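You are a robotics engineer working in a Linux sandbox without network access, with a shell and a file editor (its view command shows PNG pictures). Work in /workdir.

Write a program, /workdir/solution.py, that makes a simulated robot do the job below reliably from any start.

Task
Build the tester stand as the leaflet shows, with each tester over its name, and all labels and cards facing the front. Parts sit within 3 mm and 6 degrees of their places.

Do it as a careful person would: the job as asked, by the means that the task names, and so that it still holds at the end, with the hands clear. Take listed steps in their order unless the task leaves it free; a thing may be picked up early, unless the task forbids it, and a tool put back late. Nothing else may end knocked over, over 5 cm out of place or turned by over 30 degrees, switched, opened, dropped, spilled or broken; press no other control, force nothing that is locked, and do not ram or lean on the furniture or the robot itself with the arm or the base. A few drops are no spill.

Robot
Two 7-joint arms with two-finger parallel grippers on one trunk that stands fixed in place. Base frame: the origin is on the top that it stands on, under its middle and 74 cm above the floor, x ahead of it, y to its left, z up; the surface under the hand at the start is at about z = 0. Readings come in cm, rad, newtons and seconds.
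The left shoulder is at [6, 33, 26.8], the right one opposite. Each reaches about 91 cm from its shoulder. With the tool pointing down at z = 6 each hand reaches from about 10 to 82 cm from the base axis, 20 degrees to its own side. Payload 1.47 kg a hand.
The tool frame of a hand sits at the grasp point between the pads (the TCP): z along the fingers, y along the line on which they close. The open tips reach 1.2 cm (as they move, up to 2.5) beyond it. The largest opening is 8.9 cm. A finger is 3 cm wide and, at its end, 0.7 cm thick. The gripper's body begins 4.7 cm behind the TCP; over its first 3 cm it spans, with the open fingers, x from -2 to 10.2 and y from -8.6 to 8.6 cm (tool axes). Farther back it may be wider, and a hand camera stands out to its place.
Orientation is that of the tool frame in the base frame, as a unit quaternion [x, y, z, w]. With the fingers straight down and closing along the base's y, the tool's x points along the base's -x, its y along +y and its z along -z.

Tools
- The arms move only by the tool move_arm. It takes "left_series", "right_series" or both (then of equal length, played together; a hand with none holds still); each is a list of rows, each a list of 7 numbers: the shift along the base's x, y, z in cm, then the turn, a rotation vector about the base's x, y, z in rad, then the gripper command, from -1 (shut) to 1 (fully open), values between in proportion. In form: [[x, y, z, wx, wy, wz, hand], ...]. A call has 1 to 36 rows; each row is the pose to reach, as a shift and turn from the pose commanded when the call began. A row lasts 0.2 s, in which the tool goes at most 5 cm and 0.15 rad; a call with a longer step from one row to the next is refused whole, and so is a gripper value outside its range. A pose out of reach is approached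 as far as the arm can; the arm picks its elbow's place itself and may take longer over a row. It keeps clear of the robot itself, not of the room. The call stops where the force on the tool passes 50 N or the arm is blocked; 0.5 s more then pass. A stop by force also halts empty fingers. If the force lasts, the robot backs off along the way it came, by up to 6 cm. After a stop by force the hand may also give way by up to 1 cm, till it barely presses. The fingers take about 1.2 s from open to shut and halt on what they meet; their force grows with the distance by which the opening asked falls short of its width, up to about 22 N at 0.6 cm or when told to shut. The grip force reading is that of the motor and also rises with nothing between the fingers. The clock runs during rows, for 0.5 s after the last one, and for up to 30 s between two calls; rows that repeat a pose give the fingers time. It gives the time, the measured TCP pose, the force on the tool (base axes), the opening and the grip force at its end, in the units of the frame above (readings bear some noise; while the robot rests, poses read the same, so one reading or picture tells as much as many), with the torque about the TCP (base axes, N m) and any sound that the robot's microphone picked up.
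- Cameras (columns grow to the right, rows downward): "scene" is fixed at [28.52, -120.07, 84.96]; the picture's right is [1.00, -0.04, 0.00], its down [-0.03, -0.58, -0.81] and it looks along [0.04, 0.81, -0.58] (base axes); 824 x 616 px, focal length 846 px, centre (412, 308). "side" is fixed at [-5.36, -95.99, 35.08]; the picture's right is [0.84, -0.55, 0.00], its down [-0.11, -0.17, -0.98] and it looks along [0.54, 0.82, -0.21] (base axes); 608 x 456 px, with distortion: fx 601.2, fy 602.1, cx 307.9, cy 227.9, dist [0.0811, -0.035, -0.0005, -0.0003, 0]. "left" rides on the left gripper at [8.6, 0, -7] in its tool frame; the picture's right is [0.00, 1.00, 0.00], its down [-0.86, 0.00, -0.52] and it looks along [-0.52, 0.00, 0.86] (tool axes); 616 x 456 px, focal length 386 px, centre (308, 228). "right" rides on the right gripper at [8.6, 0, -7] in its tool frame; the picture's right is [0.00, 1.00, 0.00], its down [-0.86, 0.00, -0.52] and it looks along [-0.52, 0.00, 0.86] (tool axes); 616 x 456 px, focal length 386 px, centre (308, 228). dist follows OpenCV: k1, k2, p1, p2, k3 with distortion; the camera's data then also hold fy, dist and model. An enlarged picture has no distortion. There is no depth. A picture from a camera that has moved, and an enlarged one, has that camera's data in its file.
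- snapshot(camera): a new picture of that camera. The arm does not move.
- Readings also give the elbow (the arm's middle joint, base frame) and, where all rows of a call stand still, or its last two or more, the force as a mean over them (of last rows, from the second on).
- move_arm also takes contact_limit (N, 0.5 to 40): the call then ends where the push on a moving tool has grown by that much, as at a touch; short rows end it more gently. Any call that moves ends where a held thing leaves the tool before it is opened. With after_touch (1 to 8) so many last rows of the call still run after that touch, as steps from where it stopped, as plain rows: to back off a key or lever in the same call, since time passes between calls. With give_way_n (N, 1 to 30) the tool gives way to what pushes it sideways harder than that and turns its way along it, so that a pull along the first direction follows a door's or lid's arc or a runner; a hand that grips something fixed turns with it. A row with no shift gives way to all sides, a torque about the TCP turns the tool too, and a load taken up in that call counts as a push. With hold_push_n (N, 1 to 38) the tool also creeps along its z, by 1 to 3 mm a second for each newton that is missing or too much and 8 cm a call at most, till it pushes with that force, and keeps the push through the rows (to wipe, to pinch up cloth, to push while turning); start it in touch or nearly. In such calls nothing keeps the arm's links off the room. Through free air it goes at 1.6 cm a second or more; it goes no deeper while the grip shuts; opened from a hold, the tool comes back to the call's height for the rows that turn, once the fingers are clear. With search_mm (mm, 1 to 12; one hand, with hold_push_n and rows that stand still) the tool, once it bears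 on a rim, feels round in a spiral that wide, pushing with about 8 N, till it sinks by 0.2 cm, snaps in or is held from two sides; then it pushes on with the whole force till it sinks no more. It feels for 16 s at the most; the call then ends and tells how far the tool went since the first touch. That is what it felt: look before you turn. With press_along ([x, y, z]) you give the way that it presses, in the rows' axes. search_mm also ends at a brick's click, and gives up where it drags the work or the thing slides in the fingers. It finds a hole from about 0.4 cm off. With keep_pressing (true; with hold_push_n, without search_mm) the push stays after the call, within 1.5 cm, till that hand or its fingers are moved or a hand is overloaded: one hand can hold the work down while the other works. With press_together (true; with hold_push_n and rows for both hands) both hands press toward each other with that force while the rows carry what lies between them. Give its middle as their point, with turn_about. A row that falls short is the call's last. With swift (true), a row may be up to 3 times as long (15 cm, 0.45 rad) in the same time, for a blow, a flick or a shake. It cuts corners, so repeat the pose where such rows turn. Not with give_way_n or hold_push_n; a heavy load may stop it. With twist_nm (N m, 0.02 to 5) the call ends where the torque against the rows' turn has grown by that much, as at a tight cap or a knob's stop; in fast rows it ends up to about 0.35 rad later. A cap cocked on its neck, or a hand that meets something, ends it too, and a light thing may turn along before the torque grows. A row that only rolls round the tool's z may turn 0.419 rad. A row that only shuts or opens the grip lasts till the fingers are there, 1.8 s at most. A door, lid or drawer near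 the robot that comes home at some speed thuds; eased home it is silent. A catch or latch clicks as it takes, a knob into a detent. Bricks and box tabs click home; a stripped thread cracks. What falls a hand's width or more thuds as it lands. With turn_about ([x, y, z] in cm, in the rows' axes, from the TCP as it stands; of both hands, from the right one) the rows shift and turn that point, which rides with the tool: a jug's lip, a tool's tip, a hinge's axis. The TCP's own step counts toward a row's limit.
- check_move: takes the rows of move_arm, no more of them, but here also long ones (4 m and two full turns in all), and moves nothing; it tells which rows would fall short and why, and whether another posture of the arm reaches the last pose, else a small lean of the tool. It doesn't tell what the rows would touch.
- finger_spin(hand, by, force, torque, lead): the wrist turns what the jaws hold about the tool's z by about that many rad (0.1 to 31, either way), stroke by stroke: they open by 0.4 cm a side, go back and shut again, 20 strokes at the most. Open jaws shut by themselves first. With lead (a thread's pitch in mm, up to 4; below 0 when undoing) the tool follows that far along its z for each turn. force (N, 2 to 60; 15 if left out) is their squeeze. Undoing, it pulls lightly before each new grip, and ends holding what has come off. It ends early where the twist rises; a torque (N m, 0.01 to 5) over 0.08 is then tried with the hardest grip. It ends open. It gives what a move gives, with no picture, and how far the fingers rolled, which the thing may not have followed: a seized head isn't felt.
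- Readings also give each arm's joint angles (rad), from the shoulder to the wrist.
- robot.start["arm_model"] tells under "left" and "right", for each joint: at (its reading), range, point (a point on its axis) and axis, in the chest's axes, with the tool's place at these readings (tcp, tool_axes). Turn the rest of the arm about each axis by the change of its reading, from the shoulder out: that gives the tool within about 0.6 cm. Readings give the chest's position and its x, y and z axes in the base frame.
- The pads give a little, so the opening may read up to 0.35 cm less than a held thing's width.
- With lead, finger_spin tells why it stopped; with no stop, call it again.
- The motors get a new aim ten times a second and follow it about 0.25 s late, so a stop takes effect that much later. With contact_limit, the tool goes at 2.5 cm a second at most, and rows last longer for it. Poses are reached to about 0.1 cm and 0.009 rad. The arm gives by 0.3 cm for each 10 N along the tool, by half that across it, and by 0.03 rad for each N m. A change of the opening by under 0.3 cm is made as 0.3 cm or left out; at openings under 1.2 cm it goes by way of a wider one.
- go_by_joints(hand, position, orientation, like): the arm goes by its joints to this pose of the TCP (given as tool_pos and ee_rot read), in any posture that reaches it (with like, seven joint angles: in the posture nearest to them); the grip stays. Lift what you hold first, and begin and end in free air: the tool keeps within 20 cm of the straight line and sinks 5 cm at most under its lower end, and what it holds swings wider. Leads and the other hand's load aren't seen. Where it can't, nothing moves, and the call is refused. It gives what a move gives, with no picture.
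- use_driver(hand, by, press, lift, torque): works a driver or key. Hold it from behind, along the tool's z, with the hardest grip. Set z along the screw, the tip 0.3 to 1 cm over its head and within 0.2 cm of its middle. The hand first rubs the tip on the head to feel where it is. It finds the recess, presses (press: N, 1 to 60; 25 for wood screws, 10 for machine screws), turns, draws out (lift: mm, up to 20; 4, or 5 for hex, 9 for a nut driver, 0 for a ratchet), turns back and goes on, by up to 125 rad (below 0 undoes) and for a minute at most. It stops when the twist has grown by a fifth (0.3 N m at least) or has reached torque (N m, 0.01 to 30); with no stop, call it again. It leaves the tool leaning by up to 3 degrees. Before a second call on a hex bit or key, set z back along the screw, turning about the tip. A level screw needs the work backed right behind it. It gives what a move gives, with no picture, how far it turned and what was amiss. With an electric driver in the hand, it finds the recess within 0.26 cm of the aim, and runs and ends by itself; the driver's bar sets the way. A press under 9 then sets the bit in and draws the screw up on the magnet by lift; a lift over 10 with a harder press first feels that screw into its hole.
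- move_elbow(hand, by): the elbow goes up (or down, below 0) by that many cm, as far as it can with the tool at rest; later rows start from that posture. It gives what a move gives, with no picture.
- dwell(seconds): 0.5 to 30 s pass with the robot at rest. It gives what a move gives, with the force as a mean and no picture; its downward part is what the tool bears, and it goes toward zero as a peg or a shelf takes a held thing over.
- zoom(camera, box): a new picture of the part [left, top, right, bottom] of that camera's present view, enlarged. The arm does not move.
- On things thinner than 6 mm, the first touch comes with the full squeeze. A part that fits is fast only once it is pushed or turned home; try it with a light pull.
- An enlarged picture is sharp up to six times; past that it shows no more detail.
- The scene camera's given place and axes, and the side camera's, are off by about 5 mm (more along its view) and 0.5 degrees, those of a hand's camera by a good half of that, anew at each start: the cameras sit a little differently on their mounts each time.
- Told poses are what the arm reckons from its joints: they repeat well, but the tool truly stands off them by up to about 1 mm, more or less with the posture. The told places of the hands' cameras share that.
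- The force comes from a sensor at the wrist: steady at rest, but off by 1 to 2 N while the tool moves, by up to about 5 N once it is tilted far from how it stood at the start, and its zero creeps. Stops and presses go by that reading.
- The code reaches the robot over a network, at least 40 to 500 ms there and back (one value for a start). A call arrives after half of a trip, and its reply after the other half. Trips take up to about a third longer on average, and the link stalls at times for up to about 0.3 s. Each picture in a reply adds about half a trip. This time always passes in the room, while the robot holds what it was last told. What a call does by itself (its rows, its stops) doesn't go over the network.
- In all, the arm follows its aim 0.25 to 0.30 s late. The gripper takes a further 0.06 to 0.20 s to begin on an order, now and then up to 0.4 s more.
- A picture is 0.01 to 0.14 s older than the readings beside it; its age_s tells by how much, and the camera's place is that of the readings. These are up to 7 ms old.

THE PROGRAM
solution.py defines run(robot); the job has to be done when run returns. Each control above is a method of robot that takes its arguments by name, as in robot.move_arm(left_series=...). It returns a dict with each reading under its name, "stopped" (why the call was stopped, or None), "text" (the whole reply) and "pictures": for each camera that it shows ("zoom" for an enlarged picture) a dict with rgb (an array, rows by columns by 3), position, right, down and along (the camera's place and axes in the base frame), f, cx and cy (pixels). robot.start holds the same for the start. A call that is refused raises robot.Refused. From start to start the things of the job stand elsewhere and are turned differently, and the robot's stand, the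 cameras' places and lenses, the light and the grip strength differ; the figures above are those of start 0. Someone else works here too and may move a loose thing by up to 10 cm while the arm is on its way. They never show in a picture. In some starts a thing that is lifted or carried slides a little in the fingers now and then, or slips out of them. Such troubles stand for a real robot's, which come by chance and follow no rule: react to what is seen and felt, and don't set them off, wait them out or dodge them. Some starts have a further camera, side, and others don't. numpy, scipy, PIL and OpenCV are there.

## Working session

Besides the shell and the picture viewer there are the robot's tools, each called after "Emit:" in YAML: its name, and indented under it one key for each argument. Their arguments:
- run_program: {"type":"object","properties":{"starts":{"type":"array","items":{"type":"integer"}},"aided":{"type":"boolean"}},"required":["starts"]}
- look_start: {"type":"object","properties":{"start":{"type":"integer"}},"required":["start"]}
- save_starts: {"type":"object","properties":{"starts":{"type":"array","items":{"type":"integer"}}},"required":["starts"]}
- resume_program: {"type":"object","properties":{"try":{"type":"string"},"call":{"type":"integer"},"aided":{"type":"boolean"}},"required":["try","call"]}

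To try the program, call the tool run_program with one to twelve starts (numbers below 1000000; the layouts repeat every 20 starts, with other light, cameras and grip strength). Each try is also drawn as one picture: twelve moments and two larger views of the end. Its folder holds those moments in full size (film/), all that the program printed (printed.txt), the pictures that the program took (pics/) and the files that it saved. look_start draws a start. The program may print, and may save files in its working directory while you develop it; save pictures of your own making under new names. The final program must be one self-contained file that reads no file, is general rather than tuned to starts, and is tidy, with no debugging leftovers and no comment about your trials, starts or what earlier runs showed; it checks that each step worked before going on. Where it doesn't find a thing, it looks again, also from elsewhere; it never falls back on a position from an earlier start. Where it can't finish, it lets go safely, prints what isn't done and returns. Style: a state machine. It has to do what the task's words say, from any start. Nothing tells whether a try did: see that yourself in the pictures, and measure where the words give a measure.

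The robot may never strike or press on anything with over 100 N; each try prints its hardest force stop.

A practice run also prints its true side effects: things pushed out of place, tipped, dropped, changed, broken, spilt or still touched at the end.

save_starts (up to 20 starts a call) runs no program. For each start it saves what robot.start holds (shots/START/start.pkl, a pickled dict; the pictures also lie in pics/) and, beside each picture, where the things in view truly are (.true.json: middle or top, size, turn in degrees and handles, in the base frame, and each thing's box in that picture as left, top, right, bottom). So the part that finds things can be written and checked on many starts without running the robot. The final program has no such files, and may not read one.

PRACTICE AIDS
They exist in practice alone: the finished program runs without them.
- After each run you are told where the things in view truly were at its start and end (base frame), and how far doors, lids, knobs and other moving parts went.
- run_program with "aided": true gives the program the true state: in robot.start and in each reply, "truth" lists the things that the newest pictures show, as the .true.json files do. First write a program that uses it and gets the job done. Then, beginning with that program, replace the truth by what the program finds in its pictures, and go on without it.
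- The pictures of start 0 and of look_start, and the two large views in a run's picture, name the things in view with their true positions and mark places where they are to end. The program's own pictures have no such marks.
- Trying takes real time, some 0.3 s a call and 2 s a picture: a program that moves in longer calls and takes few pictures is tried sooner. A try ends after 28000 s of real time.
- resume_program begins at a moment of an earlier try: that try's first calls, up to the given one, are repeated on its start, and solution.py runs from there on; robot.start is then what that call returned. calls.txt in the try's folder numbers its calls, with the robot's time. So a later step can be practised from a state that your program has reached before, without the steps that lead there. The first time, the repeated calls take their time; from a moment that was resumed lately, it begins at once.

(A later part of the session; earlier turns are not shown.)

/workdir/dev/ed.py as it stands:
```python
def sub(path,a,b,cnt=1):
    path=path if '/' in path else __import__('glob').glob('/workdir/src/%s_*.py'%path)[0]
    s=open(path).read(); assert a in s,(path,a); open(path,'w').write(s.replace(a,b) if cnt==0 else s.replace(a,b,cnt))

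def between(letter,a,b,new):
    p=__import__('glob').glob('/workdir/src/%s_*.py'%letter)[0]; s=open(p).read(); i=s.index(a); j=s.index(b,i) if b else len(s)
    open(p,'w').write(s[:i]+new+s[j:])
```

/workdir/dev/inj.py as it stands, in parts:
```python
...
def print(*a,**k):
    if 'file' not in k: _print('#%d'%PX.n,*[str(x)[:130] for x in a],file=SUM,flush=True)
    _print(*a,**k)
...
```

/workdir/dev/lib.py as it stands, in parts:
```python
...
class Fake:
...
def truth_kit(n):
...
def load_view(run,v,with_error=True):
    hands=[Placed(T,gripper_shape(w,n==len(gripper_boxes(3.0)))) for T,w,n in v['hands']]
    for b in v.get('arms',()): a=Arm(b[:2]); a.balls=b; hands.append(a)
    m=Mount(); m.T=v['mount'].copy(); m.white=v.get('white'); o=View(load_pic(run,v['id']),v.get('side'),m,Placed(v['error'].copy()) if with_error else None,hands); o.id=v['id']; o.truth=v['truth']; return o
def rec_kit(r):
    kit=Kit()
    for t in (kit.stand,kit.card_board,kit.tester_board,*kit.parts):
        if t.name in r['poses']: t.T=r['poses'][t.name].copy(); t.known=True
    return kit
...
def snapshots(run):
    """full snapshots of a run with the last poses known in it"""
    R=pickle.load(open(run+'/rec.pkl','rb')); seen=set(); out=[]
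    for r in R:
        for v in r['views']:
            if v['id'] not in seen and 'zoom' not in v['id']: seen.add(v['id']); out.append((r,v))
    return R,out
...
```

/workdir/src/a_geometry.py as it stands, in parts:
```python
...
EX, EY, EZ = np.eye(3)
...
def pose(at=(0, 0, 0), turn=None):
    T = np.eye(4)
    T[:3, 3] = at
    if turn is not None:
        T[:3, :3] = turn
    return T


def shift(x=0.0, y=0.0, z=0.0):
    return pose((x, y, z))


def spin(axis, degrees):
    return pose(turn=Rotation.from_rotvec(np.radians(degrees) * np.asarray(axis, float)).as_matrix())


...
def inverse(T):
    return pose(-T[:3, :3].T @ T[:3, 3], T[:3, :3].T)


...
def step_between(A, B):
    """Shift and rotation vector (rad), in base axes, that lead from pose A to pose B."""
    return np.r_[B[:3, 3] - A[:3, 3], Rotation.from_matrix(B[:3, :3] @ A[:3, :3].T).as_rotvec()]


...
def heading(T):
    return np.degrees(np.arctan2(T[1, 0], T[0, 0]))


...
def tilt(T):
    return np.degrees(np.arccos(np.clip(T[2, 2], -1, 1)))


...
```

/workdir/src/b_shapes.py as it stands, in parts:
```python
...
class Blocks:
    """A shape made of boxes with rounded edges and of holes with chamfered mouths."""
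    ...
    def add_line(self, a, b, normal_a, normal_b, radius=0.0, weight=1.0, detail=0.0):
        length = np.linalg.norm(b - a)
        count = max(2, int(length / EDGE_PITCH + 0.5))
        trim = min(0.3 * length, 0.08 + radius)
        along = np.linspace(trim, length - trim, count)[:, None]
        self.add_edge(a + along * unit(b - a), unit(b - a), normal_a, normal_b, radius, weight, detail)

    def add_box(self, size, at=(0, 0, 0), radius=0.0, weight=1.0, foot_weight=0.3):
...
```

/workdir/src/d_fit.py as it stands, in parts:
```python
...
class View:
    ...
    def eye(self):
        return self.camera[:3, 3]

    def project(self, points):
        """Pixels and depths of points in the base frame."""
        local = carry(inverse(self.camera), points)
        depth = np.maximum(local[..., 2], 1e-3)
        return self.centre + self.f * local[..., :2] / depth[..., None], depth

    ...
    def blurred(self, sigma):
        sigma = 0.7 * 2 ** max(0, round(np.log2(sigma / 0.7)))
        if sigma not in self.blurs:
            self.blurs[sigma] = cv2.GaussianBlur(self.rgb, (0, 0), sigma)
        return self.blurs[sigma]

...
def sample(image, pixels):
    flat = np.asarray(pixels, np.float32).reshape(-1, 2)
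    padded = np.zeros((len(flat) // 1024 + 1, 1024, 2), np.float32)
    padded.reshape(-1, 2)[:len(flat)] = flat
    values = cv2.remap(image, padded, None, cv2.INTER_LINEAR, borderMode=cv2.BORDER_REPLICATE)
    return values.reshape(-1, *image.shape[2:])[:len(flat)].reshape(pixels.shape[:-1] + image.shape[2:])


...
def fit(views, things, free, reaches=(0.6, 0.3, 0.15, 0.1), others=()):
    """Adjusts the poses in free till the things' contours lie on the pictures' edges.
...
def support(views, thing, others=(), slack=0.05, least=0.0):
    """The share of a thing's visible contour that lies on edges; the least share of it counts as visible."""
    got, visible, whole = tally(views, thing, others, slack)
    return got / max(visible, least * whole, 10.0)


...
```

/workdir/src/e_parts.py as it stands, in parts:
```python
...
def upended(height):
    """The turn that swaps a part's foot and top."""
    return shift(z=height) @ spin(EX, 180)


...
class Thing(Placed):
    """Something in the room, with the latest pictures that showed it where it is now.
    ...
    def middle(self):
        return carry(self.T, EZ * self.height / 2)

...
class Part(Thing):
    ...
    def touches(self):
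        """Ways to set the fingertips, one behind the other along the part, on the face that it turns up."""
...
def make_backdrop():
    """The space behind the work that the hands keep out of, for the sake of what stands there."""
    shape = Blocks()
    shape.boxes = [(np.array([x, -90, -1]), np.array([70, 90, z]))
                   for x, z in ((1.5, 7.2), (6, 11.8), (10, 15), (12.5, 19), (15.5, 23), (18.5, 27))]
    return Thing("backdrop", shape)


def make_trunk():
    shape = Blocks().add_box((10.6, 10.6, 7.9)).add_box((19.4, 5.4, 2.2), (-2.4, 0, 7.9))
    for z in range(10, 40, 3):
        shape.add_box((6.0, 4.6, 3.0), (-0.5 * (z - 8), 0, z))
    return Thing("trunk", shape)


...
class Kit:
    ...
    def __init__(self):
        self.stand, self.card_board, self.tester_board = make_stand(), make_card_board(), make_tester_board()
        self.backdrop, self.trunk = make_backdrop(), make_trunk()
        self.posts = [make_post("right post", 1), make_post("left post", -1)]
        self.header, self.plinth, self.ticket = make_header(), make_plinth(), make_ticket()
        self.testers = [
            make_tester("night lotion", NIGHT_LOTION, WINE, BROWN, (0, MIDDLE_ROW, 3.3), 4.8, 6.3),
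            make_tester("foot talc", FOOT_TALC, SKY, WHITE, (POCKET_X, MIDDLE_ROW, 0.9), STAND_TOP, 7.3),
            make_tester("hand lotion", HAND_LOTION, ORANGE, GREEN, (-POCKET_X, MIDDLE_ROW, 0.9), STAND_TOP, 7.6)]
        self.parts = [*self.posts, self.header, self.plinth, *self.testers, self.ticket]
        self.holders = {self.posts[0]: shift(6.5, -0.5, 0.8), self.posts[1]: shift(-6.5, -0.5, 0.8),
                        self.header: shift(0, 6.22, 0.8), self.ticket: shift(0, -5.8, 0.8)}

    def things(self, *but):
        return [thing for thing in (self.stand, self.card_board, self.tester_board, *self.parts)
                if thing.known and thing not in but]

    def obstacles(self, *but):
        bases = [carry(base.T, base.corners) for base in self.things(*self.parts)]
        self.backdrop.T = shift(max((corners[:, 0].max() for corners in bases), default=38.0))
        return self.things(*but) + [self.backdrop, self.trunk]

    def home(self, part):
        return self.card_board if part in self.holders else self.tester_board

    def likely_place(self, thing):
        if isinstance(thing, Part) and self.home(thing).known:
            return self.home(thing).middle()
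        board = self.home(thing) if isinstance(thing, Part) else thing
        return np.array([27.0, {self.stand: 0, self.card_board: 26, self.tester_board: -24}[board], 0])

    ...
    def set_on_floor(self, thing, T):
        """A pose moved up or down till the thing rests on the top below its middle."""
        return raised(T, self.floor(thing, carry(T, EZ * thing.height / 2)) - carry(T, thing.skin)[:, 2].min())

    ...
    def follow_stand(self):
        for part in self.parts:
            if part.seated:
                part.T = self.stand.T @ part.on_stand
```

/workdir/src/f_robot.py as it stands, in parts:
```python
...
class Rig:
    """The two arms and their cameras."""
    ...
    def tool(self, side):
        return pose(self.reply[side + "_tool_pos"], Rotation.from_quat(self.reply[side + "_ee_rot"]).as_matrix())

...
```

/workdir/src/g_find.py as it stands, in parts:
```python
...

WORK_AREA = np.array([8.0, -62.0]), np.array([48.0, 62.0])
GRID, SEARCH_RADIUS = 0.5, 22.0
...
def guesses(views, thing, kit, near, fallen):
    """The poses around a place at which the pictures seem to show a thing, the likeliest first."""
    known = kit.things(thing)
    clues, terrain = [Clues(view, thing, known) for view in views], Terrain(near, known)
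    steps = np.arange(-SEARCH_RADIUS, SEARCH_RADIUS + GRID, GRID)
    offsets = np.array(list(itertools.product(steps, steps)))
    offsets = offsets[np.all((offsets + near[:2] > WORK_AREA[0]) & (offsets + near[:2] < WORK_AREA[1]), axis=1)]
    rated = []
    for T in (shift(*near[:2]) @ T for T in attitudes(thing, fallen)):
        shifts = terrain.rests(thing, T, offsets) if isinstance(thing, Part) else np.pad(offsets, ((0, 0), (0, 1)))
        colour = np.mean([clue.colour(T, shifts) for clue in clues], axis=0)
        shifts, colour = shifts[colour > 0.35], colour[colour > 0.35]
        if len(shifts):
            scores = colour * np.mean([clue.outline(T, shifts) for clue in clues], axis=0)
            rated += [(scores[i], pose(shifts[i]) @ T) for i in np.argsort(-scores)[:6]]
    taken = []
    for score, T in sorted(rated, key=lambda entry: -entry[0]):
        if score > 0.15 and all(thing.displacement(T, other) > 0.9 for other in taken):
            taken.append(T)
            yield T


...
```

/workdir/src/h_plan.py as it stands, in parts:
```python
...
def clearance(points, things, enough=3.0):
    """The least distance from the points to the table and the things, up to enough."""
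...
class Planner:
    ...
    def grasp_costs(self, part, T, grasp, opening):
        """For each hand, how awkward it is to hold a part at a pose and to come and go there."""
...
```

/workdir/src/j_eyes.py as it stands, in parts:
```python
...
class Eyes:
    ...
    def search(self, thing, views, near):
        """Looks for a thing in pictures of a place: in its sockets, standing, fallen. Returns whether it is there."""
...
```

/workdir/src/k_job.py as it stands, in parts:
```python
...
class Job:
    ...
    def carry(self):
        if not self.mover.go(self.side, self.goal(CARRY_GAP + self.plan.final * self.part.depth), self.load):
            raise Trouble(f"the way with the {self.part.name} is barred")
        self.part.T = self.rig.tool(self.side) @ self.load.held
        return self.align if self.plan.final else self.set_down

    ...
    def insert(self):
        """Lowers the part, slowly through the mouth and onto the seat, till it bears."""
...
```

View /workdir/v/a.png

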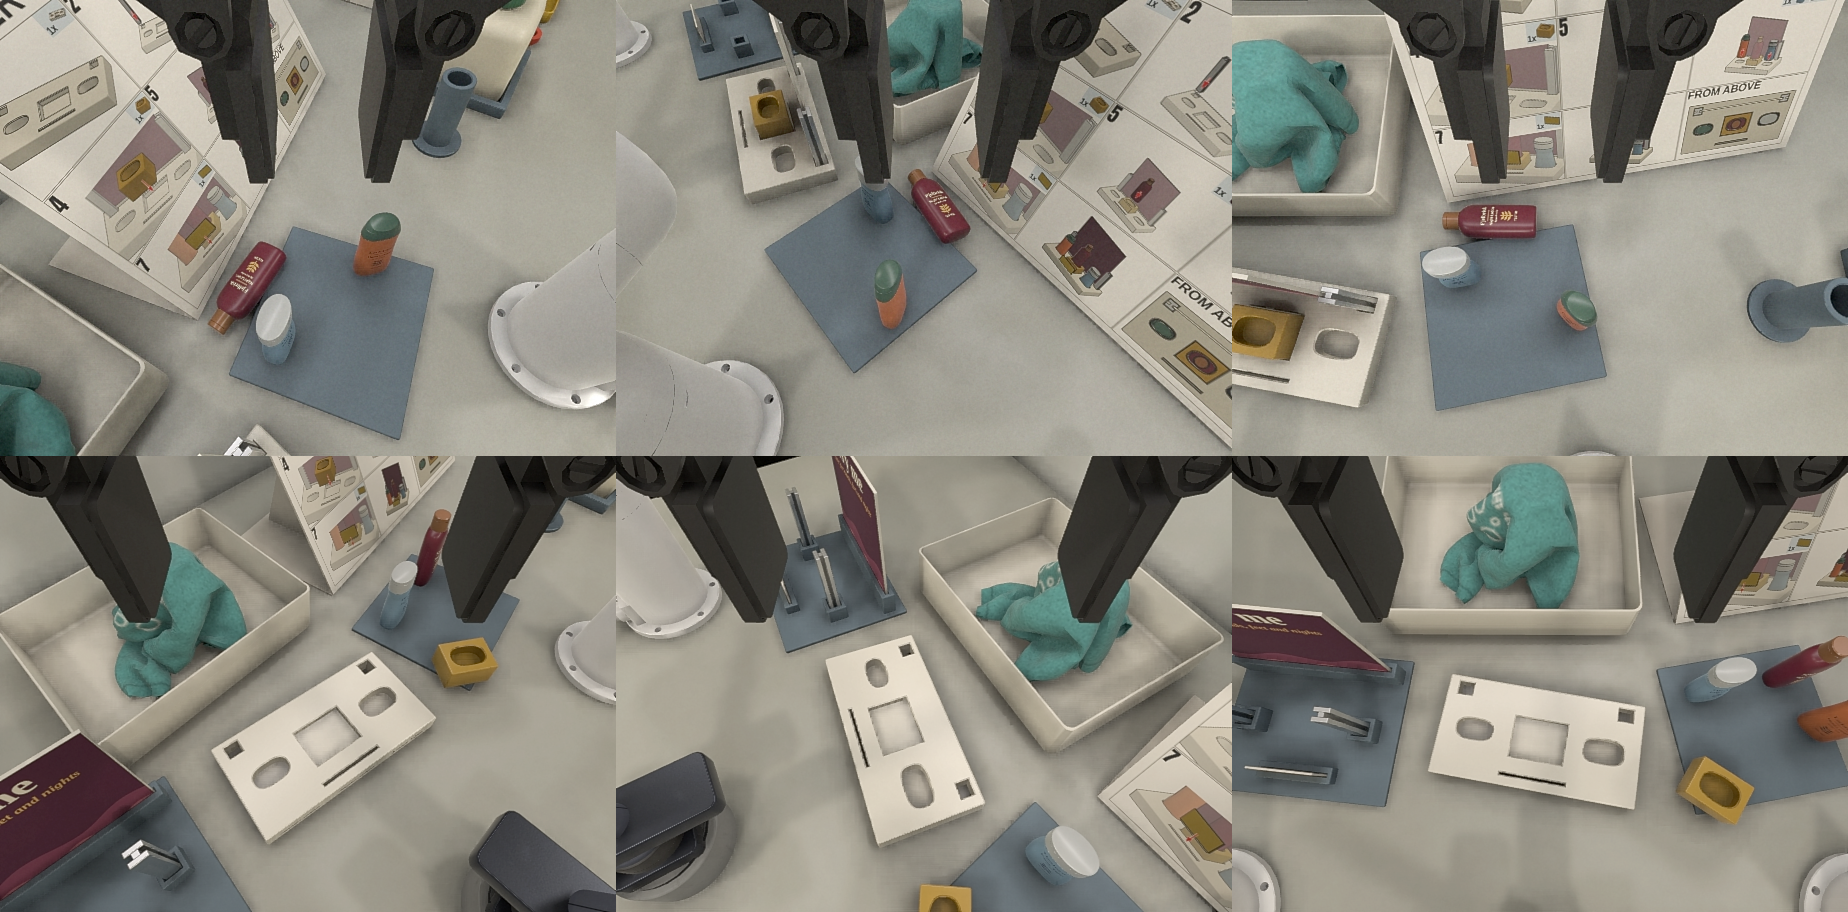

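```bash
cd /workdir; cat dev/x2.py | head -40; ls runs | tr '\n' ' '; for d in runs/*; do if ! grep -q "DROPS" $d/solution.py 2>/dev/null; then n=$(grep -c "left the tool\|not in the hand\|did not come up" $d/printed.txt); [ "$n" != 0 ] && echo $d $n; fi; done
```

```text
def run(robot):
    x=X(robot,0); rig=x.rig
    for s in SIDES: x.mv.park(s)
    for h,t,g,T in (('left',x.kit.ticket,grasps({90:(0.2,0)},[(0,3.3,0)],.6,[0])[0],raised(shift(21,14)@spin(EZ,-90)@spin(EX,25),.8)),
                  ('right',x.kit.testers[2],grasps({0:(3.9,0)},[(0,7.6,0)],1.7,[0])[0],raised(shift(20,-12)@spin(EZ,-180)@spin(EX,35),.8))):
        load=x.take(h,t,g)
        assert x.mv.go(h,raised(T,3)@inverse(load.held),load); rig.feel(h,T@inverse(load.held),.3,3); rig.grip(h,7.); load=None
        t.known=False
        rig.feel(h,raised(rig.tool(h),12),.5,8); rig.grip(h,0.)
        for push,d,turn,lean in ((2,(-2,-4),0,0),(4,(1,-4),0,0),(4,(0,3),30,0),(4,(0,3),0,25)):
            tr=x.truth(t.name,h); say(tr['centre'],tr['yaw'],tr['tilt'])
            c=np.array(tr['centre']); top=tr['foot_top_z'][1]; yaw=(tr['yaw']+90*(h=='right')+90)%180-90
            def at(z): return shift(c[0],c[1],top+z+1.5*np.sin(np.radians(lean)))@hand_pose((0,0,0),yaw,lean)@shift(z=-finger_tip(0))
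            if not x.mv.go(h,at(8)): say('no way'); continue
            rig.feel(h,at(1),.5,4); rig.feel(h,at(-.5),.1,2); x.st('touch',h)
            here=rig.tool(h); end=shift(*d)@pose(here[:3,3])@spin(EZ,turn)@pose(turn=here[:3,:3])
            say('want',d,turn,'push',push,'lean',lean,rig.play(h,Leg(here,end).even(.5,4),hold_push_n=push,**({'press_along':[0,0,-1]} if lean else {}))); x.st('dragged',h)
            rig.feel(h,raised(rig.tool(h),8),.5,10)
        tr=x.truth(t.name,h); say(tr['centre'],tr['yaw'],tr['tilt'])
        x.mv.park(h)
002_start0 003_start0 004_start0 005_start0 006_start0 007_start6 008_start0 009_start0 010_start0 011_start1 011_start10 011_start2 011_start3 011_start4 011_start5 011_start6 011_start7 011_start8 011_start9 012_start0 012_start3 013_start0 013_start3 014_start1 014_start2 014_start4 014_start5 014_start6 014_start7 014_start8 014_start9 016_start6 017_start5 017_start6 017_start7 018_start5 018_start6 018_start9 019_start0 020_start5 021_start5 022_start5 023_start24 023_start25 023_start33 024_start33 024_start6 025_start33 025_start6 026_start0 027_start0 028_start0 029_start15 029_start16 029_start17 029_start19 030_start0 030_start1 030_start2 030_start3 031_start10 031_start11 031_start12 031_start8 032_start110 032_start111 032_start114 032_start118 runs/009_start0 1
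runs/014_start2 1
runs/017_start6 1
runs/018_start6 1
runs/023_start33 2
runs/024_start6 2
runs/025_start33 2
runs/025_start6 1
runs/029_start17 1
runs/032_start114 1
```

```bash
cd /workdir; for d in 009_start0 014_start2 017_start6 018_start6 023_start33 024_start6 025_start33 025_start6 029_start17; do echo == $d; grep -n "left the tool\|not in the hand\|did not come up" runs/$d/printed.txt | cut -c1-140; [ -f runs/$d/log.txt ] && grep -B3 "TROUBLE" runs/$d/log.txt | grep -E "^#" | cut -c1-100 | head -4; done; echo; for d in runs/0{14,16,17,18,20,21,22,23,24,25,29}_*; do [ -f $d/log.txt ] && awk -v d=$d '/^#.* (TAKE|ALIGN)/{p=$5" "$6} /miss .*held-nominal/{s=$0; gsub(/[\[\]]/," ",s); split(s,a," "); m=sqrt(a[4]^2+a[6]^2); if(m>0.3) print d,p,a[4],a[5],a[6],"rot",a[8]}' $d/log.txt; done | sort | uniq | awk '{k=$1 $2 $3} k!=l{print} {l=k}'; for d in runs/0{14,16,17,18,20,21,22,23,24,25,29}_*; do grep -c "^#.* LIFT" $d/log.txt; done | paste -sd+ | bc
```

```text
== 009_start0
1:Trouble: the left hand was stopped on its way: stopped in row 1 (left hand): the held thing left the tool; the commanded pose is now the m
#136 t=190 rt=103 CARRY left post
== 014_start2
1:Trouble: the left hand was stopped on its way: stopped in row 6 (left hand): the held thing left the tool; the commanded pose is now the m
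#82 t=144 rt=146 CARRY right post
#122 t=193 rt=927 MAKE_PLAN right post
#122 t=193 rt=928 LOCATE right post
#125 t=221 rt=930 MAKE_PLAN right post
== 017_start6
2:Trouble: the left hand was stopped on its way: stopped in row 6 (left hand): the held thing left the tool; the commanded pose is now the m
#316 t=564 rt=291 TAKE plinth
#339 t=615 rt=309 CARRY plinth
#361 t=637 rt=341 LOCATE plinth
#364 t=659 rt=342 MAKE_PLAN plinth
== 018_start6
1:Trouble: the right hand was stopped on its way: stopped in row 6 (right hand): the held thing left the tool; the commanded pose is now the
#93 t=166 rt=78 CARRY right post
#745 t=1262 rt=705 CHOOSE hand lotion
#745 t=1262 rt=705 LOCATE hand lotion
== 023_start33
1:Trouble: the left hand was stopped on its way: stopped in row 12 (left hand): the held thing left the tool; the commanded pose is now the 
2:Trouble: the right hand was stopped on its way: stopped in row 13 (right hand): the held thing left the tool; the commanded pose is now th
#339 t=484 rt=345 CARRY plinth
#625 t=928 rt=629 CARRY hand lotion
#661 t=1003 rt=691 MAKE_PLAN hand lotion
#682 t=1059 rt=732 MAKE_PLAN hand lotion
== 024_start6
10:right post TROUBLE the right hand was stopped on its way: stopped in row 10 (right hand): the held thing left the tool; the commanded pos
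17:left post TROUBLE the left hand was stopped on its way: stopped in row 20 (left hand): the held thing left the tool; the commanded pose i
#121 t=220 rt=121 TAKE header card
#159 t=291 rt=159 TAKE price ticket
#244 t=461 rt=254 CARRY right post
== 025_start33
1:header card -0.1 -0.1 -0.1 -0.1 -0.1 -0.1 -0.1 0.6 -0.1 -0.1 -0.1 -0.0 -0.1 -0.1 -0.2 TROUBLE the left hand was stopped on its way: stoppe
2:price ticket -0.1 -0.1 -0.1 -0.1 TROUBLE the right hand was stopped on its way: stopped in row 9 (right hand): the held thing left the too
#343 t=632 rt=386 CARRY header card
== 025_start6
2:price ticket -0.1 -0.0 -0.1 -0.1 TROUBLE lifting the price ticket ended early: stopped in row 7 (right hand): the held thing left the tool
#168 t=315 rt=190 TAKE header card
#260 t=503 rt=297 LIFT price ticket
== 029_start17
2:Trouble: the left hand was stopped on its way: stopped in row 14 (left hand): the held thing left the tool; the commanded pose is now the 
#392 t=628 rt=336 CARRY night lotion
#589 t=988 rt=521 CARRY hand lotion

runs/014_start4 left post -0.22 0.04 -0.21 rot -0.32
runs/014_start5 header card 0. -0.03 0.38 rot -0.56
runs/014_start5 plinth  0.08 -0.02 0.58 rot -1.09
runs/014_start6 right post -0.08 -0.04 0.29 rot -0.3
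runs/016_start6 right post 0.32 0.01 -0.15 rot 2.4
runs/018_start5 header card -0.09 0.01 2.39 rot -0.72
runs/018_start6 night lotion 0.14 -0.1 0.43 rot -0.08
runs/029_start15 price ticket -0.3 0.15 0.31 rot -0.26bash: bc: command not found
grep: runs/020_start5/log.txt: No such file or directory
grep: runs/021_start5/log.txt: No such file or directory
grep: runs/022_start5/log.txt: No such file or directory
```

```bash
cd /workdir; cat dev/r1.py dev/t7.py dev/ed.py dev/mont.py; cat > dev/b2.py <<'E'
exec(open('/workdir/dev/lib.py').read())
run='/workdir/runs/'+sys.argv[1]
R,S=snapshots(run)
T={}
for f in glob.glob('/workdir/shots/%d/pics/*.true.json'%(int(run.split('start')[1])%20)):
    for t in json.load(open(f))['things']: T[t['name']]=t
def P(n): t=T[n]; return pose((*t['centre'][:2],0))@spin(EZ,t['yaw'])
ims=[]
for r,v in S:
    if v.get('white') is None or r['tag']!='search': continue
    w=load_view(run,v,False); im=np.ascontiguousarray((255*(w.rgb[:,:,::-1]/255.)**.8).astype('u1'))
    def line(Tt,a,b,c):
        pts=carry(Tt,np.linspace(a,b,40)); px,d=w.project(pts)
        for p,dd in zip(px,d):
            if dd>3 and abs(p).max()<2000: cv2.circle(im,(int(p[0]*8),int(p[1]*8)),8,c,-1,cv2.LINE_AA,3)
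    for z in (0,7):
        c=[(-15,-11.5,z),(15,-11.5,z),(15,11.5,z),(-15,11.5,z)]
        for i in range(4): line(P('linen basket'),c[i],c[i-1],(0,0,255))
    c=[(-21,-9.65,0),(21,-9.65,0),(21,float(sys.argv[2]),26.5),(-21,float(sys.argv[2]),26.5)]
    for i in range(4): line(P('tester stand leaflet'),c[i],c[i-1],(255,0,0))
    ims.append(im[::-1,::-1])
print(len(ims)); ims=ims[int(sys.argv[3]):][:6]
cv2.imwrite('/workdir/v/a.png',np.vstack([np.hstack(ims[:3]),np.hstack(ims[3:6])]))
E
python3 dev/b2.py 031_start10 9.6 3
```

```text
from lib import *
run=sys.argv[1]; R=pickle.load(open(run+'/rec.pkl','rb'))
ims=[];lab=[]
for n in map(int,sys.argv[3:]):
  for r in R:
    if r['n']==n:
        kit=rec_kit(r); th=[t for t in kit.things() if t.name in r['things']] or kit.things()
        for v in r['views']:
            w=load_view(run,v); ims.append(draw(w,th,kit.things())); lab.append(v['id'])
        break
mont(ims,int(sys.argv[2]),'v/a.png',lab)
exec(open('/workdir/dev/lib.py').read())
run='/workdir/runs/'+sys.argv[1]; n=int(sys.argv[2])
r=[r for r in pickle.load(open(run+'/rec.pkl','rb')) if r['n']==n and r['tag']=='search'][int(sys.argv[3]) if len(sys.argv)>3 else 0]
kit=rec_kit(r); th=[t for t in (kit.stand,kit.card_board,kit.tester_board,*kit.parts) if t.name==r['things'][0]][0]; th.known=False
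views=[load_view(run,v,False) for v in r['views']]; eyes=Eyes(None,kit,None); ims=[]
for fallen in (False,True):
  for T in itertools.islice(guesses(views,th,kit,r['near'],fallen),5):
    th.T=T; o=kit.things(th); s=eyes.best_rest(th,views,lambda:support(views,th,o,least=.45))
    print(show(T),'->',show(th.T),'%.2f'%s,[round(support([v],th,o),2) for v in views],has_colours(views,th,o))
    if not ims: ims=[draw(v,[th],o) for v in views]
mont(ims,3,'v/a.png')
def sub(path,a,b,cnt=1):
    path=path if '/' in path else __import__('glob').glob('/workdir/src/%s_*.py'%path)[0]
    s=open(path).read(); assert a in s,(path,a); open(path,'w').write(s.replace(a,b) if cnt==0 else s.replace(a,b,cnt))

def between(letter,a,b,new):
    p=__import__('glob').glob('/workdir/src/%s_*.py'%letter)[0]; s=open(p).read(); i=s.index(a); j=s.index(b,i) if b else len(s)
    open(p,'w').write(s[:i]+new+s[j:])
import pickle,sys,numpy as np,cv2
def mont(ims,cols,path,labels=None):
    h=max(i.shape[0] for i in ims); w=max(i.shape[1] for i in ims)
    rows=(len(ims)+cols-1)//cols
    o=np.zeros((rows*h,cols*w,3),'u1')
    for k,i in enumerate(ims):
        y,x=k//cols*h,k%cols*w
        o[y:y+i.shape[0],x:x+i.shape[1]]=i
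        if labels: cv2.putText(o,str(labels[k]),(x+4,y+14),0,.5,(0,255,255),1)
    cv2.imwrite(path,o)
if __name__=='__main__':
    L={e['tag']:e for e in pickle.load(open(sys.argv[1]+'/log.pkl','rb'))}
    tags=sys.argv[3:]
    mont([(255*(L[t]['pic']['rgb'][::-1,::-1,::-1]/255.)**.8).astype('u1') for t in tags],int(sys.argv[2]),'v/a.png',tags)
9
```

View /workdir/v/a.png

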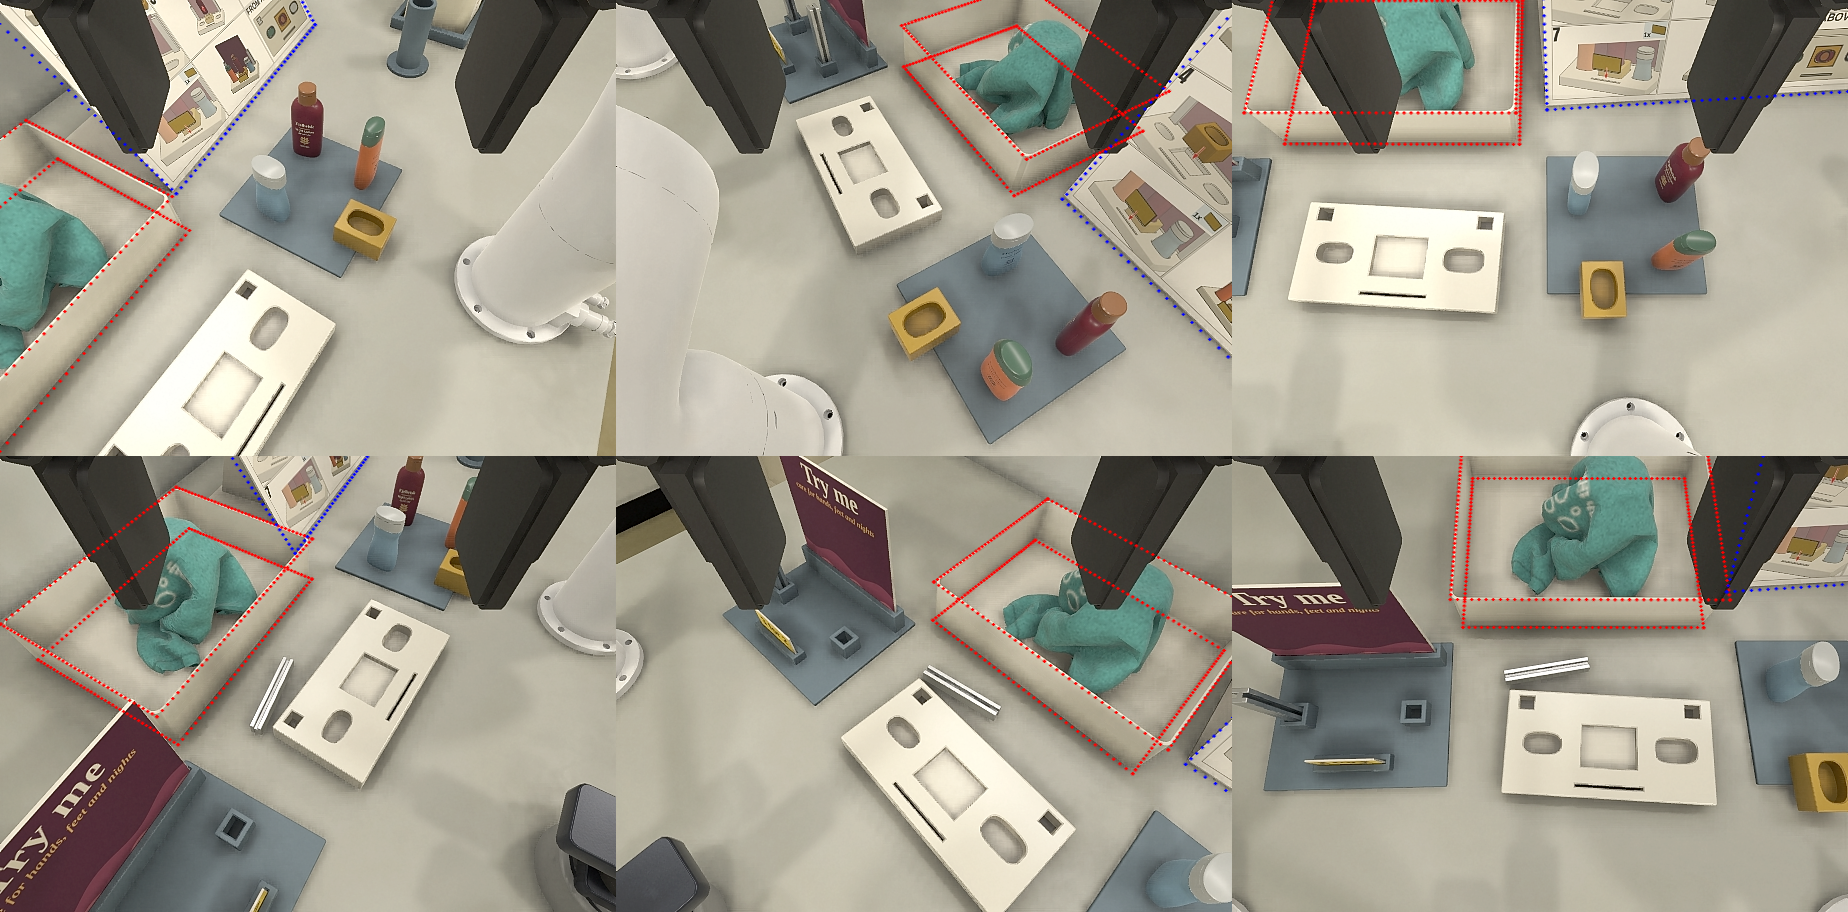

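```bash
cd /workdir; cat > dev/f1.py <<'E'
"""feasibility statistics of taking fallen parts"""
exec(open('/workdir/dev/lib.py').read())
seed=int(sys.argv[1]); rng=np.random.default_rng(seed)
def real_backdrop(n):
    T={}
    for f in glob.glob('/workdir/shots/%d/pics/*.true.json'%n):
        for t in json.load(open(f))['things']: T[t['name']]=t
    def P(n): t=T[n]; return pose((*t['centre'][:2],0))@spin(EZ,t['yaw'])
    b=Thing('basket',Blocks().add_box((30,23,7)).add_box((25,18,8.5)),P('linen basket'))
    s=Blocks(); s.boxes=[(np.array([-21,-9.65+.68*z,0]),np.array([21,9.65,z+1.5])) for z in np.arange(0,26,1.5)]
    return [b,Thing('leaflet',s,P('tester stand leaflet'))]
class Tight(Grasp):
    approach_opening=property(lambda s:round(s.width+1.0,1))
def rolled(part):
    out=[]
    for g in part.low_grasps:
        if abs(g.tool[2,2])<.01:
            for r in (-20,-10,10,20):
                for up in (0,.2):
                    out.append(Tight(spin(EZ,r)@g.tool@shift(z=-up),g.width,g.cost))
    return out
res=[]
t0=time.time()
while time.time()-t0<float(sys.argv[2]):
    n=rng.integers(20); kit=truth_kit(n)
    if not all(t.known for t in (kit.stand,kit.card_board,kit.tester_board,*kit.parts)): continue
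    i=rng.choice([0,1,3,4,5,6]); part=kit.parts[i]
    for p in kit.parts[:i]: p.on_stand=p.seat
    kit.follow_stand()
    a,b=part.T[:3,3],(kit.stand.T@part.seat)[:3,3]
    at=a+(b-a)*rng.uniform(0,.9)+rng.normal(0,2.5,3)
    yaw=rng.uniform(0,360)
    if part is kit.plinth: att=[np.eye(4),spin(EX,90),spin(EY,90),spin(EX,180)][rng.choice(4,p=[.55,.2,.1,.15])]
    else: att=spin(EX,90)@spin(EZ,rng.choice([0,90]) if part in kit.posts else 0)
    T=shift(*at[:2])@spin(EZ,yaw)@att
    if part is kit.plinth: T=T@shift(z=-1.6)
    T=kit.set_on_floor(part,T); real=real_backdrop(n)
    sk=carry(T,part.skin)
    if clearance(sk+EZ*.1,kit.things(part)+real)<0.02: continue
    part.T=T
    rig=Rig(Fake(n)); pl=Planner(rig,kit)
    def can(holds):
        pl.costs.clear()
        return any(pl.grasp_costs(part,S,g,g.approach_opening).min()<np.inf for S in [T]+[T@upended(10)]*part.reversible for g in holds)
    holds=part.grasps+part.low_grasps*part.fallen
    r='none'
    if can(holds): r='now'
    else:
        old=kit.obstacles; kit.obstacles=lambda *but:kit.things(*but)+real+[kit.trunk]
        tight=[Tight(g.tool,g.width,g.cost) for g in holds]; roll=rolled(part) if part.fallen else []
        if can(holds): r='real'
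        elif can(tight): r='tight'
        elif can(roll): r='roll'
        else:
            loose=[p for p in kit.parts if not p.seated and p is not part]
            for p in loose: p.known=False
            if can(holds+tight+roll): r='aside'
            else:
                for p in loose: p.known=True
                pl.costs.clear()
                if any(pl.grasp_costs(part,T,t,t.width).min()<np.inf for t in part.touches()): r='touch'
    print(r,n,part.name.replace(' ','_'),'%.1f %.1f %.1f'%tuple(part.middle()),'%.0f %.0f'%(heading(T),tilt(T)),'st',*np.round(carry(inverse(kit.stand.T),part.middle())[:2],1),flush=True)
    res.append((r,n,i,T))
pickle.dump(res,open('/workdir/v/f1_%d.pkl'%seed,'wb'))
E
export OMP_NUM_THREADS=1 OPENBLAS_NUM_THREADS=1; python3 dev/f1.py 1 240 > v/f1a.txt & python3 dev/f1.py 2 240 > v/f1b.txt; wait; cat v/f1a.txt v/f1b.txt | awk '{c[$3" "$1]++; t[$1]++} END{for(k in c) print k,c[k]; for(k in t) print "ALL",k,t[k]}' | sort
```

```text
ALL aside 14
ALL none 5
ALL now 682
ALL real 16
ALL roll 12
ALL tight 12
ALL touch 13
foot_talc none 1
foot_talc now 124
foot_talc real 7
foot_talc roll 2
foot_talc tight 1
foot_talc touch 2
hand_lotion now 124
hand_lotion touch 1
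left_post aside 3
left_post none 3
left_post now 43
left_post real 3
left_post roll 1
left_post tight 5
night_lotion aside 7
night_lotion now 58
night_lotion real 6
night_lotion roll 2
night_lotion touch 2
plinth aside 3
plinth none 1
plinth now 168
plinth roll 7
plinth tight 5
plinth touch 5
right_post aside 1
right_post now 165
right_post tight 1
right_post touch 3
```

```bash
cd /workdir; cat > dev/b3.py <<'E'
exec(open('/workdir/dev/lib.py').read())
for name in sys.argv[1:]:
    run='/workdir/runs/'+name
    R,S=snapshots(run)
    T={}
    for f in glob.glob('/workdir/shots/%d/pics/*.true.json'%(int(run.split('start')[1])%20)):
        for t in json.load(open(f))['things']: T[t['name']]=t
    def P(n): t=T[n]; return pose((*t['centre'][:2],0))@spin(EZ,t['yaw'])
    views=[load_view(run,v,False) for r,v in S if v.get('white') is not None and r['tag']=='search'][:9]
    base=P('tester stand leaflet')@shift(0,-9.65,0)
    th=Thing('l',Blocks().add_box((42,.2,31),foot_weight=1),base@spin(EX,-31))
    fit(views,[th],{th:[.5,.5,.3,5,.1,1]},(1.5,1,.6,.3,.15))
    print(name,step_between(np.eye(4),inverse(base)@th.T)*[1,1,1,57.3,57.3,57.3],support(views,th))
    base=P('linen basket')
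    for sz in ((30,23,7),(29.8,22.8,7),(29.4,22.4,.1),(29,22,.1),(28.4,21.4,.1),(28,21,.1)):
        s=Blocks().add_box(sz); s.edges=s.edges[s.edges[:,2]>sz[2]-.01]; s.boxes=[(np.array([-13,-10,0]),np.array([13,10,7]))] if sz[2]<1 else s.boxes
        th=Thing('b',s,base); print(sz,'%.2f'%support(views,th,slack=.08),end=' ')
    print()
    v=views[-1]; print([np.round(sample(w.blurred(2),w.project(p)[0])/w.mount.white,2) for w in views[3:6] for p in [carry(P('linen basket'),[[10,-11.3,3.5]]),carry(P('tester stand leaflet'),[[-19,-8.2,2.5]])] ])
E
python3 dev/b3.py 031_start10 031_start11 029_start15 029_start16 2>&1 | cut -c1-330
```

```text
031_start10 [ -0.16   0.19   0.52 -30.03   0.01  -0.34] 0.9317928358056433
(30, 23, 7) 0.83 (29.8, 22.8, 7) 0.75 (29.4, 22.4, 0.1) 0.70 (29, 22, 0.1) 0.14 (28.4, 21.4, 0.1) 0.51 (28, 21, 0.1) 0.48 
[array([[0.86, 0.85, 0.81]], dtype=float32), array([[1.  , 0.99, 0.99]], dtype=float32), array([[0.81, 0.8 , 0.77]], dtype=float32), array([[0.84, 0.84, 0.83]], dtype=float32), array([[0.89, 0.89, 0.85]], dtype=float32), array([[1.05, 1.04, 1.04]], dtype=float32)]
031_start11 [  0.14   0.03   0.45 -30.05  -0.06  -0.13] 0.8669244500412188
(30, 23, 7) 0.40 (29.8, 22.8, 7) 0.49 (29.4, 22.4, 0.1) 0.42 (29, 22, 0.1) 0.30 (28.4, 21.4, 0.1) 0.36 (28, 21, 0.1) 0.40 
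[array([[0.9 , 0.9 , 0.88]], dtype=float32), array([[1.02, 1.03, 1.04]], dtype=float32), array([[0.84, 0.83, 0.8 ]], dtype=float32), array([[1.07, 1.07, 1.08]], dtype=float32), array([[1.  , 1.  , 0.98]], dtype=float32), array([[1.1 , 1.1 , 1.11]], dtype=float32)]
029_start15 [ -0.1    0.16   0.31 -30.     0.35   0.68] 0.908025346758201
(30, 23, 7) 0.65 (29.8, 22.8, 7) 0.85 (29.4, 22.4, 0.1) 0.25 (29, 22, 0.1) 0.38 (28.4, 21.4, 0.1) 0.41 (28, 21, 0.1) 0.48 
[array([[0.66, 0.66, 0.63]], dtype=float32), array([[0.72, 0.73, 0.72]], dtype=float32), array([[0.64, 0.65, 0.62]], dtype=float32), array([[0.68, 0.69, 0.67]], dtype=float32), array([[0.73, 0.73, 0.7 ]], dtype=float32), array([[0.86, 0.86, 0.85]], dtype=float32)]
029_start16 [  0.05   0.29   0.14 -30.03   0.9    1.74] 0.8535160994912898
(30, 23, 7) 0.83 (29.8, 22.8, 7) 0.77 (29.4, 22.4, 0.1) 0.56 (29, 22, 0.1) 0.26 (28.4, 21.4, 0.1) 0.43 (28, 21, 0.1) 0.44 
[array([[0.73, 0.73, 0.69]], dtype=float32), array([[0.76, 0.75, 0.74]], dtype=float32), array([[0.58, 0.57, 0.54]], dtype=float32), array([[0.73, 0.73, 0.71]], dtype=float32), array([[0.18, 0.18, 0.17]], dtype=float32), array([[0.8 , 0.79, 0.78]], dtype=float32)]
```

```bash
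cd /workdir; python3 - <<'E'
import sys; sys.path.insert(0,'dev')
from ed import *
sub('e','''def make_trunk():''','''def make_basket():
    shape = Blocks().add_box((29.9, 22.9, 7.0), (0, 11.45, 0), foot_weight=0.4)
    shape.edges = shape.edges[shape.edges[:, 1] < 12]
    shape.boxes.append((np.array([-12.5, 2.5, 0]), np.array([12.5, 20.5, 8.5])))
    return Thing("basket", shape)


def make_leaflet():
    """The leaflet on its easel, in steps, with the edges round its lower half."""
    shape, (_, back, up) = Blocks(), spin(EX, -30)[:3, :3].T
    shape.boxes = [(np.array([-21, z * up[1] / up[2], 0]), np.array([21, 19.3, z + 1.5])) for z in np.arange(0, 26, 1.5)]
    shape.add_line(-21 * EX + 0.3 * up, 21 * EX + 0.3 * up, -back, -up, detail=5.0)
    for side in (-EX, EX):
        shape.add_line(21 * side, 21 * side + 15 * up, -back, side, detail=5.0)
    return Thing("leaflet", shape)


def make_trunk():''')
sub('e','''        self.backdrop, self.trunk = make_backdrop(), make_trunk()
''','''        self.backdrop, self.trunk = make_backdrop(), make_trunk()
        self.scenery = {make_basket(): self.stand, make_leaflet(): self.tester_board}
''')
between('e','    def obstacles(self','    def home(self','''    def back(self):
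        """How far back the stand and the boards reach."""
        return max((carry(base.T, base.corners)[:, 0].max() for base in self.things(*self.parts)), default=38.0)

    def known_scenery(self):
        return [thing for thing in self.scenery if thing.known]

    def obstacles(self, *but):
        """What the hands keep clear of; the backdrop recedes once all the scenery in it is known."""
        scenery = self.known_scenery()
        self.backdrop.T = shift(self.back() + 12 * (len(scenery) == len(self.scenery)))
        return self.things(*but) + scenery + [self.backdrop, self.trunk]

''')
sub('e','''    def likely_place(self, thing):
''','''    def likely_place(self, thing):
        if thing in self.scenery:
            return np.array([self.back() + 2, 1.2 * self.scenery[thing].T[1, 3], 0])
''')
sub('g','np.array([48.0, 62.0])','np.array([54.0, 62.0])')
sub('g','    known = kit.things(thing)\n','    known = kit.things(thing) + kit.known_scenery()\n')
E
cat > dev/b4.py <<'E'
exec(open('/workdir/dev/lib.py').read())
class E2(Eyes):
    def picture(s,side,thing,*a): return s.last
for name in sys.argv[1:]:
    run='/workdir/runs/'+name
    R=pickle.load(open(run+'/rec.pkl','rb'))
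    T={}
    for f in glob.glob('/workdir/shots/%d/pics/*.true.json'%(int(run.split('start')[1])%20)):
        for t in json.load(open(f))['things']: T[t['name']]=t
    def P(n): t=T[n]; return pose((*t['centre'][:2],0))@spin(EZ,t['yaw'])
    seen=set()
    for r in R:
        if r['tag']!='search' or r['views'][0].get('white') is None or r['views'][0]['id'] in seen or len(r['views'])!=3: continue
        seen.add(r['views'][0]['id'])
        if len(seen)>4: break
        kit=rec_kit(r); views=[load_view(run,v,False) for v in r['views']]; e=E2(None,kit,None); e.last=views[-1]
        o=name+' '+str(r['near'][:2])
        for th,tr in zip(kit.scenery,(P('linen basket')@shift(0,-11.5),P('tester stand leaflet')@shift(0,-9.65))):
            if abs(tr[1,3]-r['near'][1])>20: continue
            t0=time.time(); th.T=tr; s0=support(views,th,kit.things(),least=.45); ok=e.search(th,views,np.array([40,r['near'][1],0]))
            o+=' | %s %s %s sup %.2f true %.2f %.0fs'%(th.name,ok,(step_between(tr,th.T)*[1,1,1,0,0,57])[[0,1,5]],support(views,th,kit.things(),least=.45),s0,time.time()-t0)
        print(o,flush=True)
E
export OMP_NUM_THREADS=1 OPENBLAS_NUM_THREADS=1; python3 dev/b4.py 031_start10 031_start11 029_start15 029_start19 030_start0 > v/o1.txt 2>&1 & python3 dev/b4.py 031_start12 031_start8 029_start16 029_start17 030_start2 > v/o2.txt 2>&1; wait; cat v/o1.txt v/o2.txt | cut -c1-200
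```

```text
031_start10 [27. 26.]
031_start10 [ 27. -24.] | basket True [0.31 0.   0.04] sup 0.93 true 0.69 2s
031_start10 [30.64 -0.79] | basket True [0.32 0.14 0.24] sup 0.91 true 0.67 2s
031_start11 [27. 26.]
031_start11 [ 27. -24.] | leaflet True [-0.03 -0.09  0.39] sup 0.95 true 0.77 2s
031_start11 [26.19 21.63]
031_start11 [25.06  6.52] | basket True [0.07 0.24 0.3 ] sup 0.95 true 0.80 2s
029_start15 [27. 26.]
029_start15 [ 27. -24.] | basket True [ 0.14 -0.05  0.2 ] sup 0.92 true 0.61 2s | leaflet True [-0.09 -0.84  0.37] sup 0.97 true 0.71 2s
029_start19 [27. 26.]
029_start19 [ 27. -24.] | leaflet True [ 0.06 -0.1   0.64] sup 0.96 true 0.74 2s
029_start19 [ 27. -28.] | leaflet True [ 0.12 -0.04  0.47] sup 0.97 true 0.82 2s
029_start19 [27.  0.] | basket True [ 0.36 -0.26 -0.47] sup 0.92 true 0.60 2s
030_start0 [27. 26.]
030_start0 [ 27. -24.] | leaflet True [-0.03  0.01 -0.24] sup 0.98 true 0.88 2s
030_start0 [ 32.   -10.39] | basket True [ 0.36 -0.05 -0.17] sup 0.91 true 0.75 3s
030_start0 [31.11 28.93]
031_start12 [27. 26.]
031_start12 [ 27. -24.] | leaflet True [-0.02 -0.11 -0.65] sup 0.96 true 0.68 2s
031_start12 [34.87 -5.84] | basket True [ 0.3  -0.11 -0.15] sup 0.92 true 0.71 2s
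031_start12 [30.98 28.04]
031_start8 [27. 26.] | basket True [ 0.36 -0.01  0.02] sup 0.72 true 0.57 7s
031_start8 [ 27. -24.] | leaflet True [ 0.08 -0.83 -0.04] sup 0.92 true 0.82 2s
031_start8 [36.56  2.74] | basket True [ 0.31 -0.01  0.23] sup 0.91 true 0.74 7s
031_start8 [30.09 38.37]
029_start16 [27. 26.] | basket True [ 0.25  0.05 -0.14] sup 0.69 true 0.70 7s
029_start16 [ 27. -24.] | leaflet True [-0.1   0.    0.31] sup 0.94 true 0.74 2s
029_start17 [27. 26.]
029_start17 [ 27. -24.] | leaflet True [-0.04 -0.23 -0.59] sup 0.99 true 0.77 2s
029_start17 [ 16.05 -16.94]
030_start2 [27. 26.] | basket True [ 0.42 -0.01  0.16] sup 0.79 true 0.55 7s
030_start2 [ 27. -24.] | leaflet True [-0.15 -0.   -0.26] sup 0.99 true 0.68 3s
030_start2 [30.89 32.72]
030_start2 [30.02 39.15]
```

```bash
cd /workdir; python3 - <<'E'
import sys; sys.path.insert(0,'dev')
from ed import *
between('e','def make_basket():','def make_leaflet','''def make_basket():
    """The basket and what lies in it, with the edges of its front half."""
    shape = Blocks().add_box((30, 23, 7), (0, 11.5, 0), foot_weight=0.2)
    shape.add_line(np.array([-14, 0.4, 7]), np.array([14, 0.4, 7]), EY, EZ)
    shape.edges = shape.edges[shape.edges[:, 1] < 12]
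    shape.boxes.append((np.array([-12.5, 2.5, 0]), np.array([12.5, 20.5, 8.5])))
    return Thing("basket", shape)


''')
E
export OMP_NUM_THREADS=1 OPENBLAS_NUM_THREADS=1; python3 dev/b4.py 031_start10 031_start11 029_start15 029_start19 030_start0 > v/o1.txt 2>&1 & python3 dev/b4.py 031_start12 031_start8 029_start16 029_start17 030_start2 > v/o2.txt 2>&1; wait; cat v/o1.txt v/o2.txt | grep basket | cut -c1-100
```

```text
031_start10 [ 27. -24.] | basket True [-0.12 -0.31  0.32] sup 0.79 true 0.65 7s
031_start10 [30.64 -0.79] | basket True [ 0.18 -0.03  0.15] sup 0.64 true 0.75 9s
031_start11 [25.06  6.52] | basket True [-3.68  0.24  0.13] sup 0.47 true 0.47 8s
029_start15 [ 27. -24.] | basket True [-0.23  0.05  0.31] sup 0.67 true 0.39 9s | leaflet True [0.  
029_start19 [27.  0.] | basket True [ 0.29 -0.14 -0.76] sup 0.90 true 0.67 6s
030_start0 [ 32.   -10.39] | basket True [-0.09  0.02  0.06] sup 0.83 true 0.84 9s
031_start12 [34.87 -5.84] | basket True [ 0.14 -0.11 -0.34] sup 0.88 true 0.70 2s
031_start8 [27. 26.] | basket True [-0.14 -0.04 -0.1 ] sup 0.73 true 0.65 7s
031_start8 [36.56  2.74] | basket True [-0.02 -0.03  0.07] sup 0.74 true 0.85 7s
029_start16 [27. 26.] | basket True [-0.07  0.04 -0.15] sup 0.63 true 0.60 5s
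030_start2 [27. 26.] | basket True [ 0.1  -0.01  0.21] sup 0.62 true 0.66 7s
```

```bash
cd /workdir; python3 - <<'E'
import sys; sys.path.insert(0,'dev')
from ed import *
between('e','def make_basket():','def make_leaflet','''def make_basket():
    """The basket, with the edges of its front half, its lip and what lies in it."""
    shape = Blocks().add_box((29.7, 22.6, 7.0), (0, 11.3, 0), foot_weight=0.4)
    shape.edges = shape.edges[shape.edges[:, 1] < 12]
    shape.boxes += list(np.array([((-15.1, -0.35, 6), (15.1, 22.8, 7)), ((-12.5, 2.5, 0), (12.5, 20.5, 8.5))]))
    return Thing("basket", shape)


''')
E
export OMP_NUM_THREADS=1 OPENBLAS_NUM_THREADS=1; python3 dev/b4.py 031_start10 031_start11 029_start15 029_start19 030_start0 > v/o1.txt 2>&1 & python3 dev/b4.py 031_start12 031_start8 029_start16 029_start17 030_start2 > v/o2.txt 2>&1; wait; cat v/o1.txt v/o2.txt | grep -i "basket\|error" | cut -c1-100
```

```text
031_start10 [ 27. -24.] | basket True [ 0.26 -0.06  0.25] sup 0.94 true 0.73 2s
031_start10 [30.64 -0.79] | basket True [0.27 0.21 0.16] sup 0.92 true 0.71 2s
031_start11 [25.06  6.52] | basket True [0.06 0.15 0.2 ] sup 0.94 true 0.83 2s
029_start15 [ 27. -24.] | basket True [ 0.11 -0.11  0.35] sup 0.94 true 0.60 2s | leaflet True [ 0.3
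029_start19 [27.  0.] | basket True [ 0.33  0.02 -0.39] sup 0.92 true 0.69 2s
030_start0 [ 32.   -10.39] | basket True [ 0.3  -0.13 -0.05] sup 0.91 true 0.63 2s
031_start12 [34.87 -5.84] | basket True [ 0.16 -0.28 -0.16] sup 0.92 true 0.72 2s
031_start8 [27. 26.] | basket True [ 0.31 -0.02 -0.2 ] sup 0.69 true 0.57 7s
031_start8 [36.56  2.74] | basket True [ 0.31 -0.14  0.14] sup 0.94 true 0.69 2s
029_start16 [27. 26.] | basket True [ 0.17  0.16 -0.28] sup 0.72 true 0.69 6s
030_start2 [27. 26.] | basket True [ 0.45 -0.05 -0.24] sup 0.84 true 0.47 6s
```

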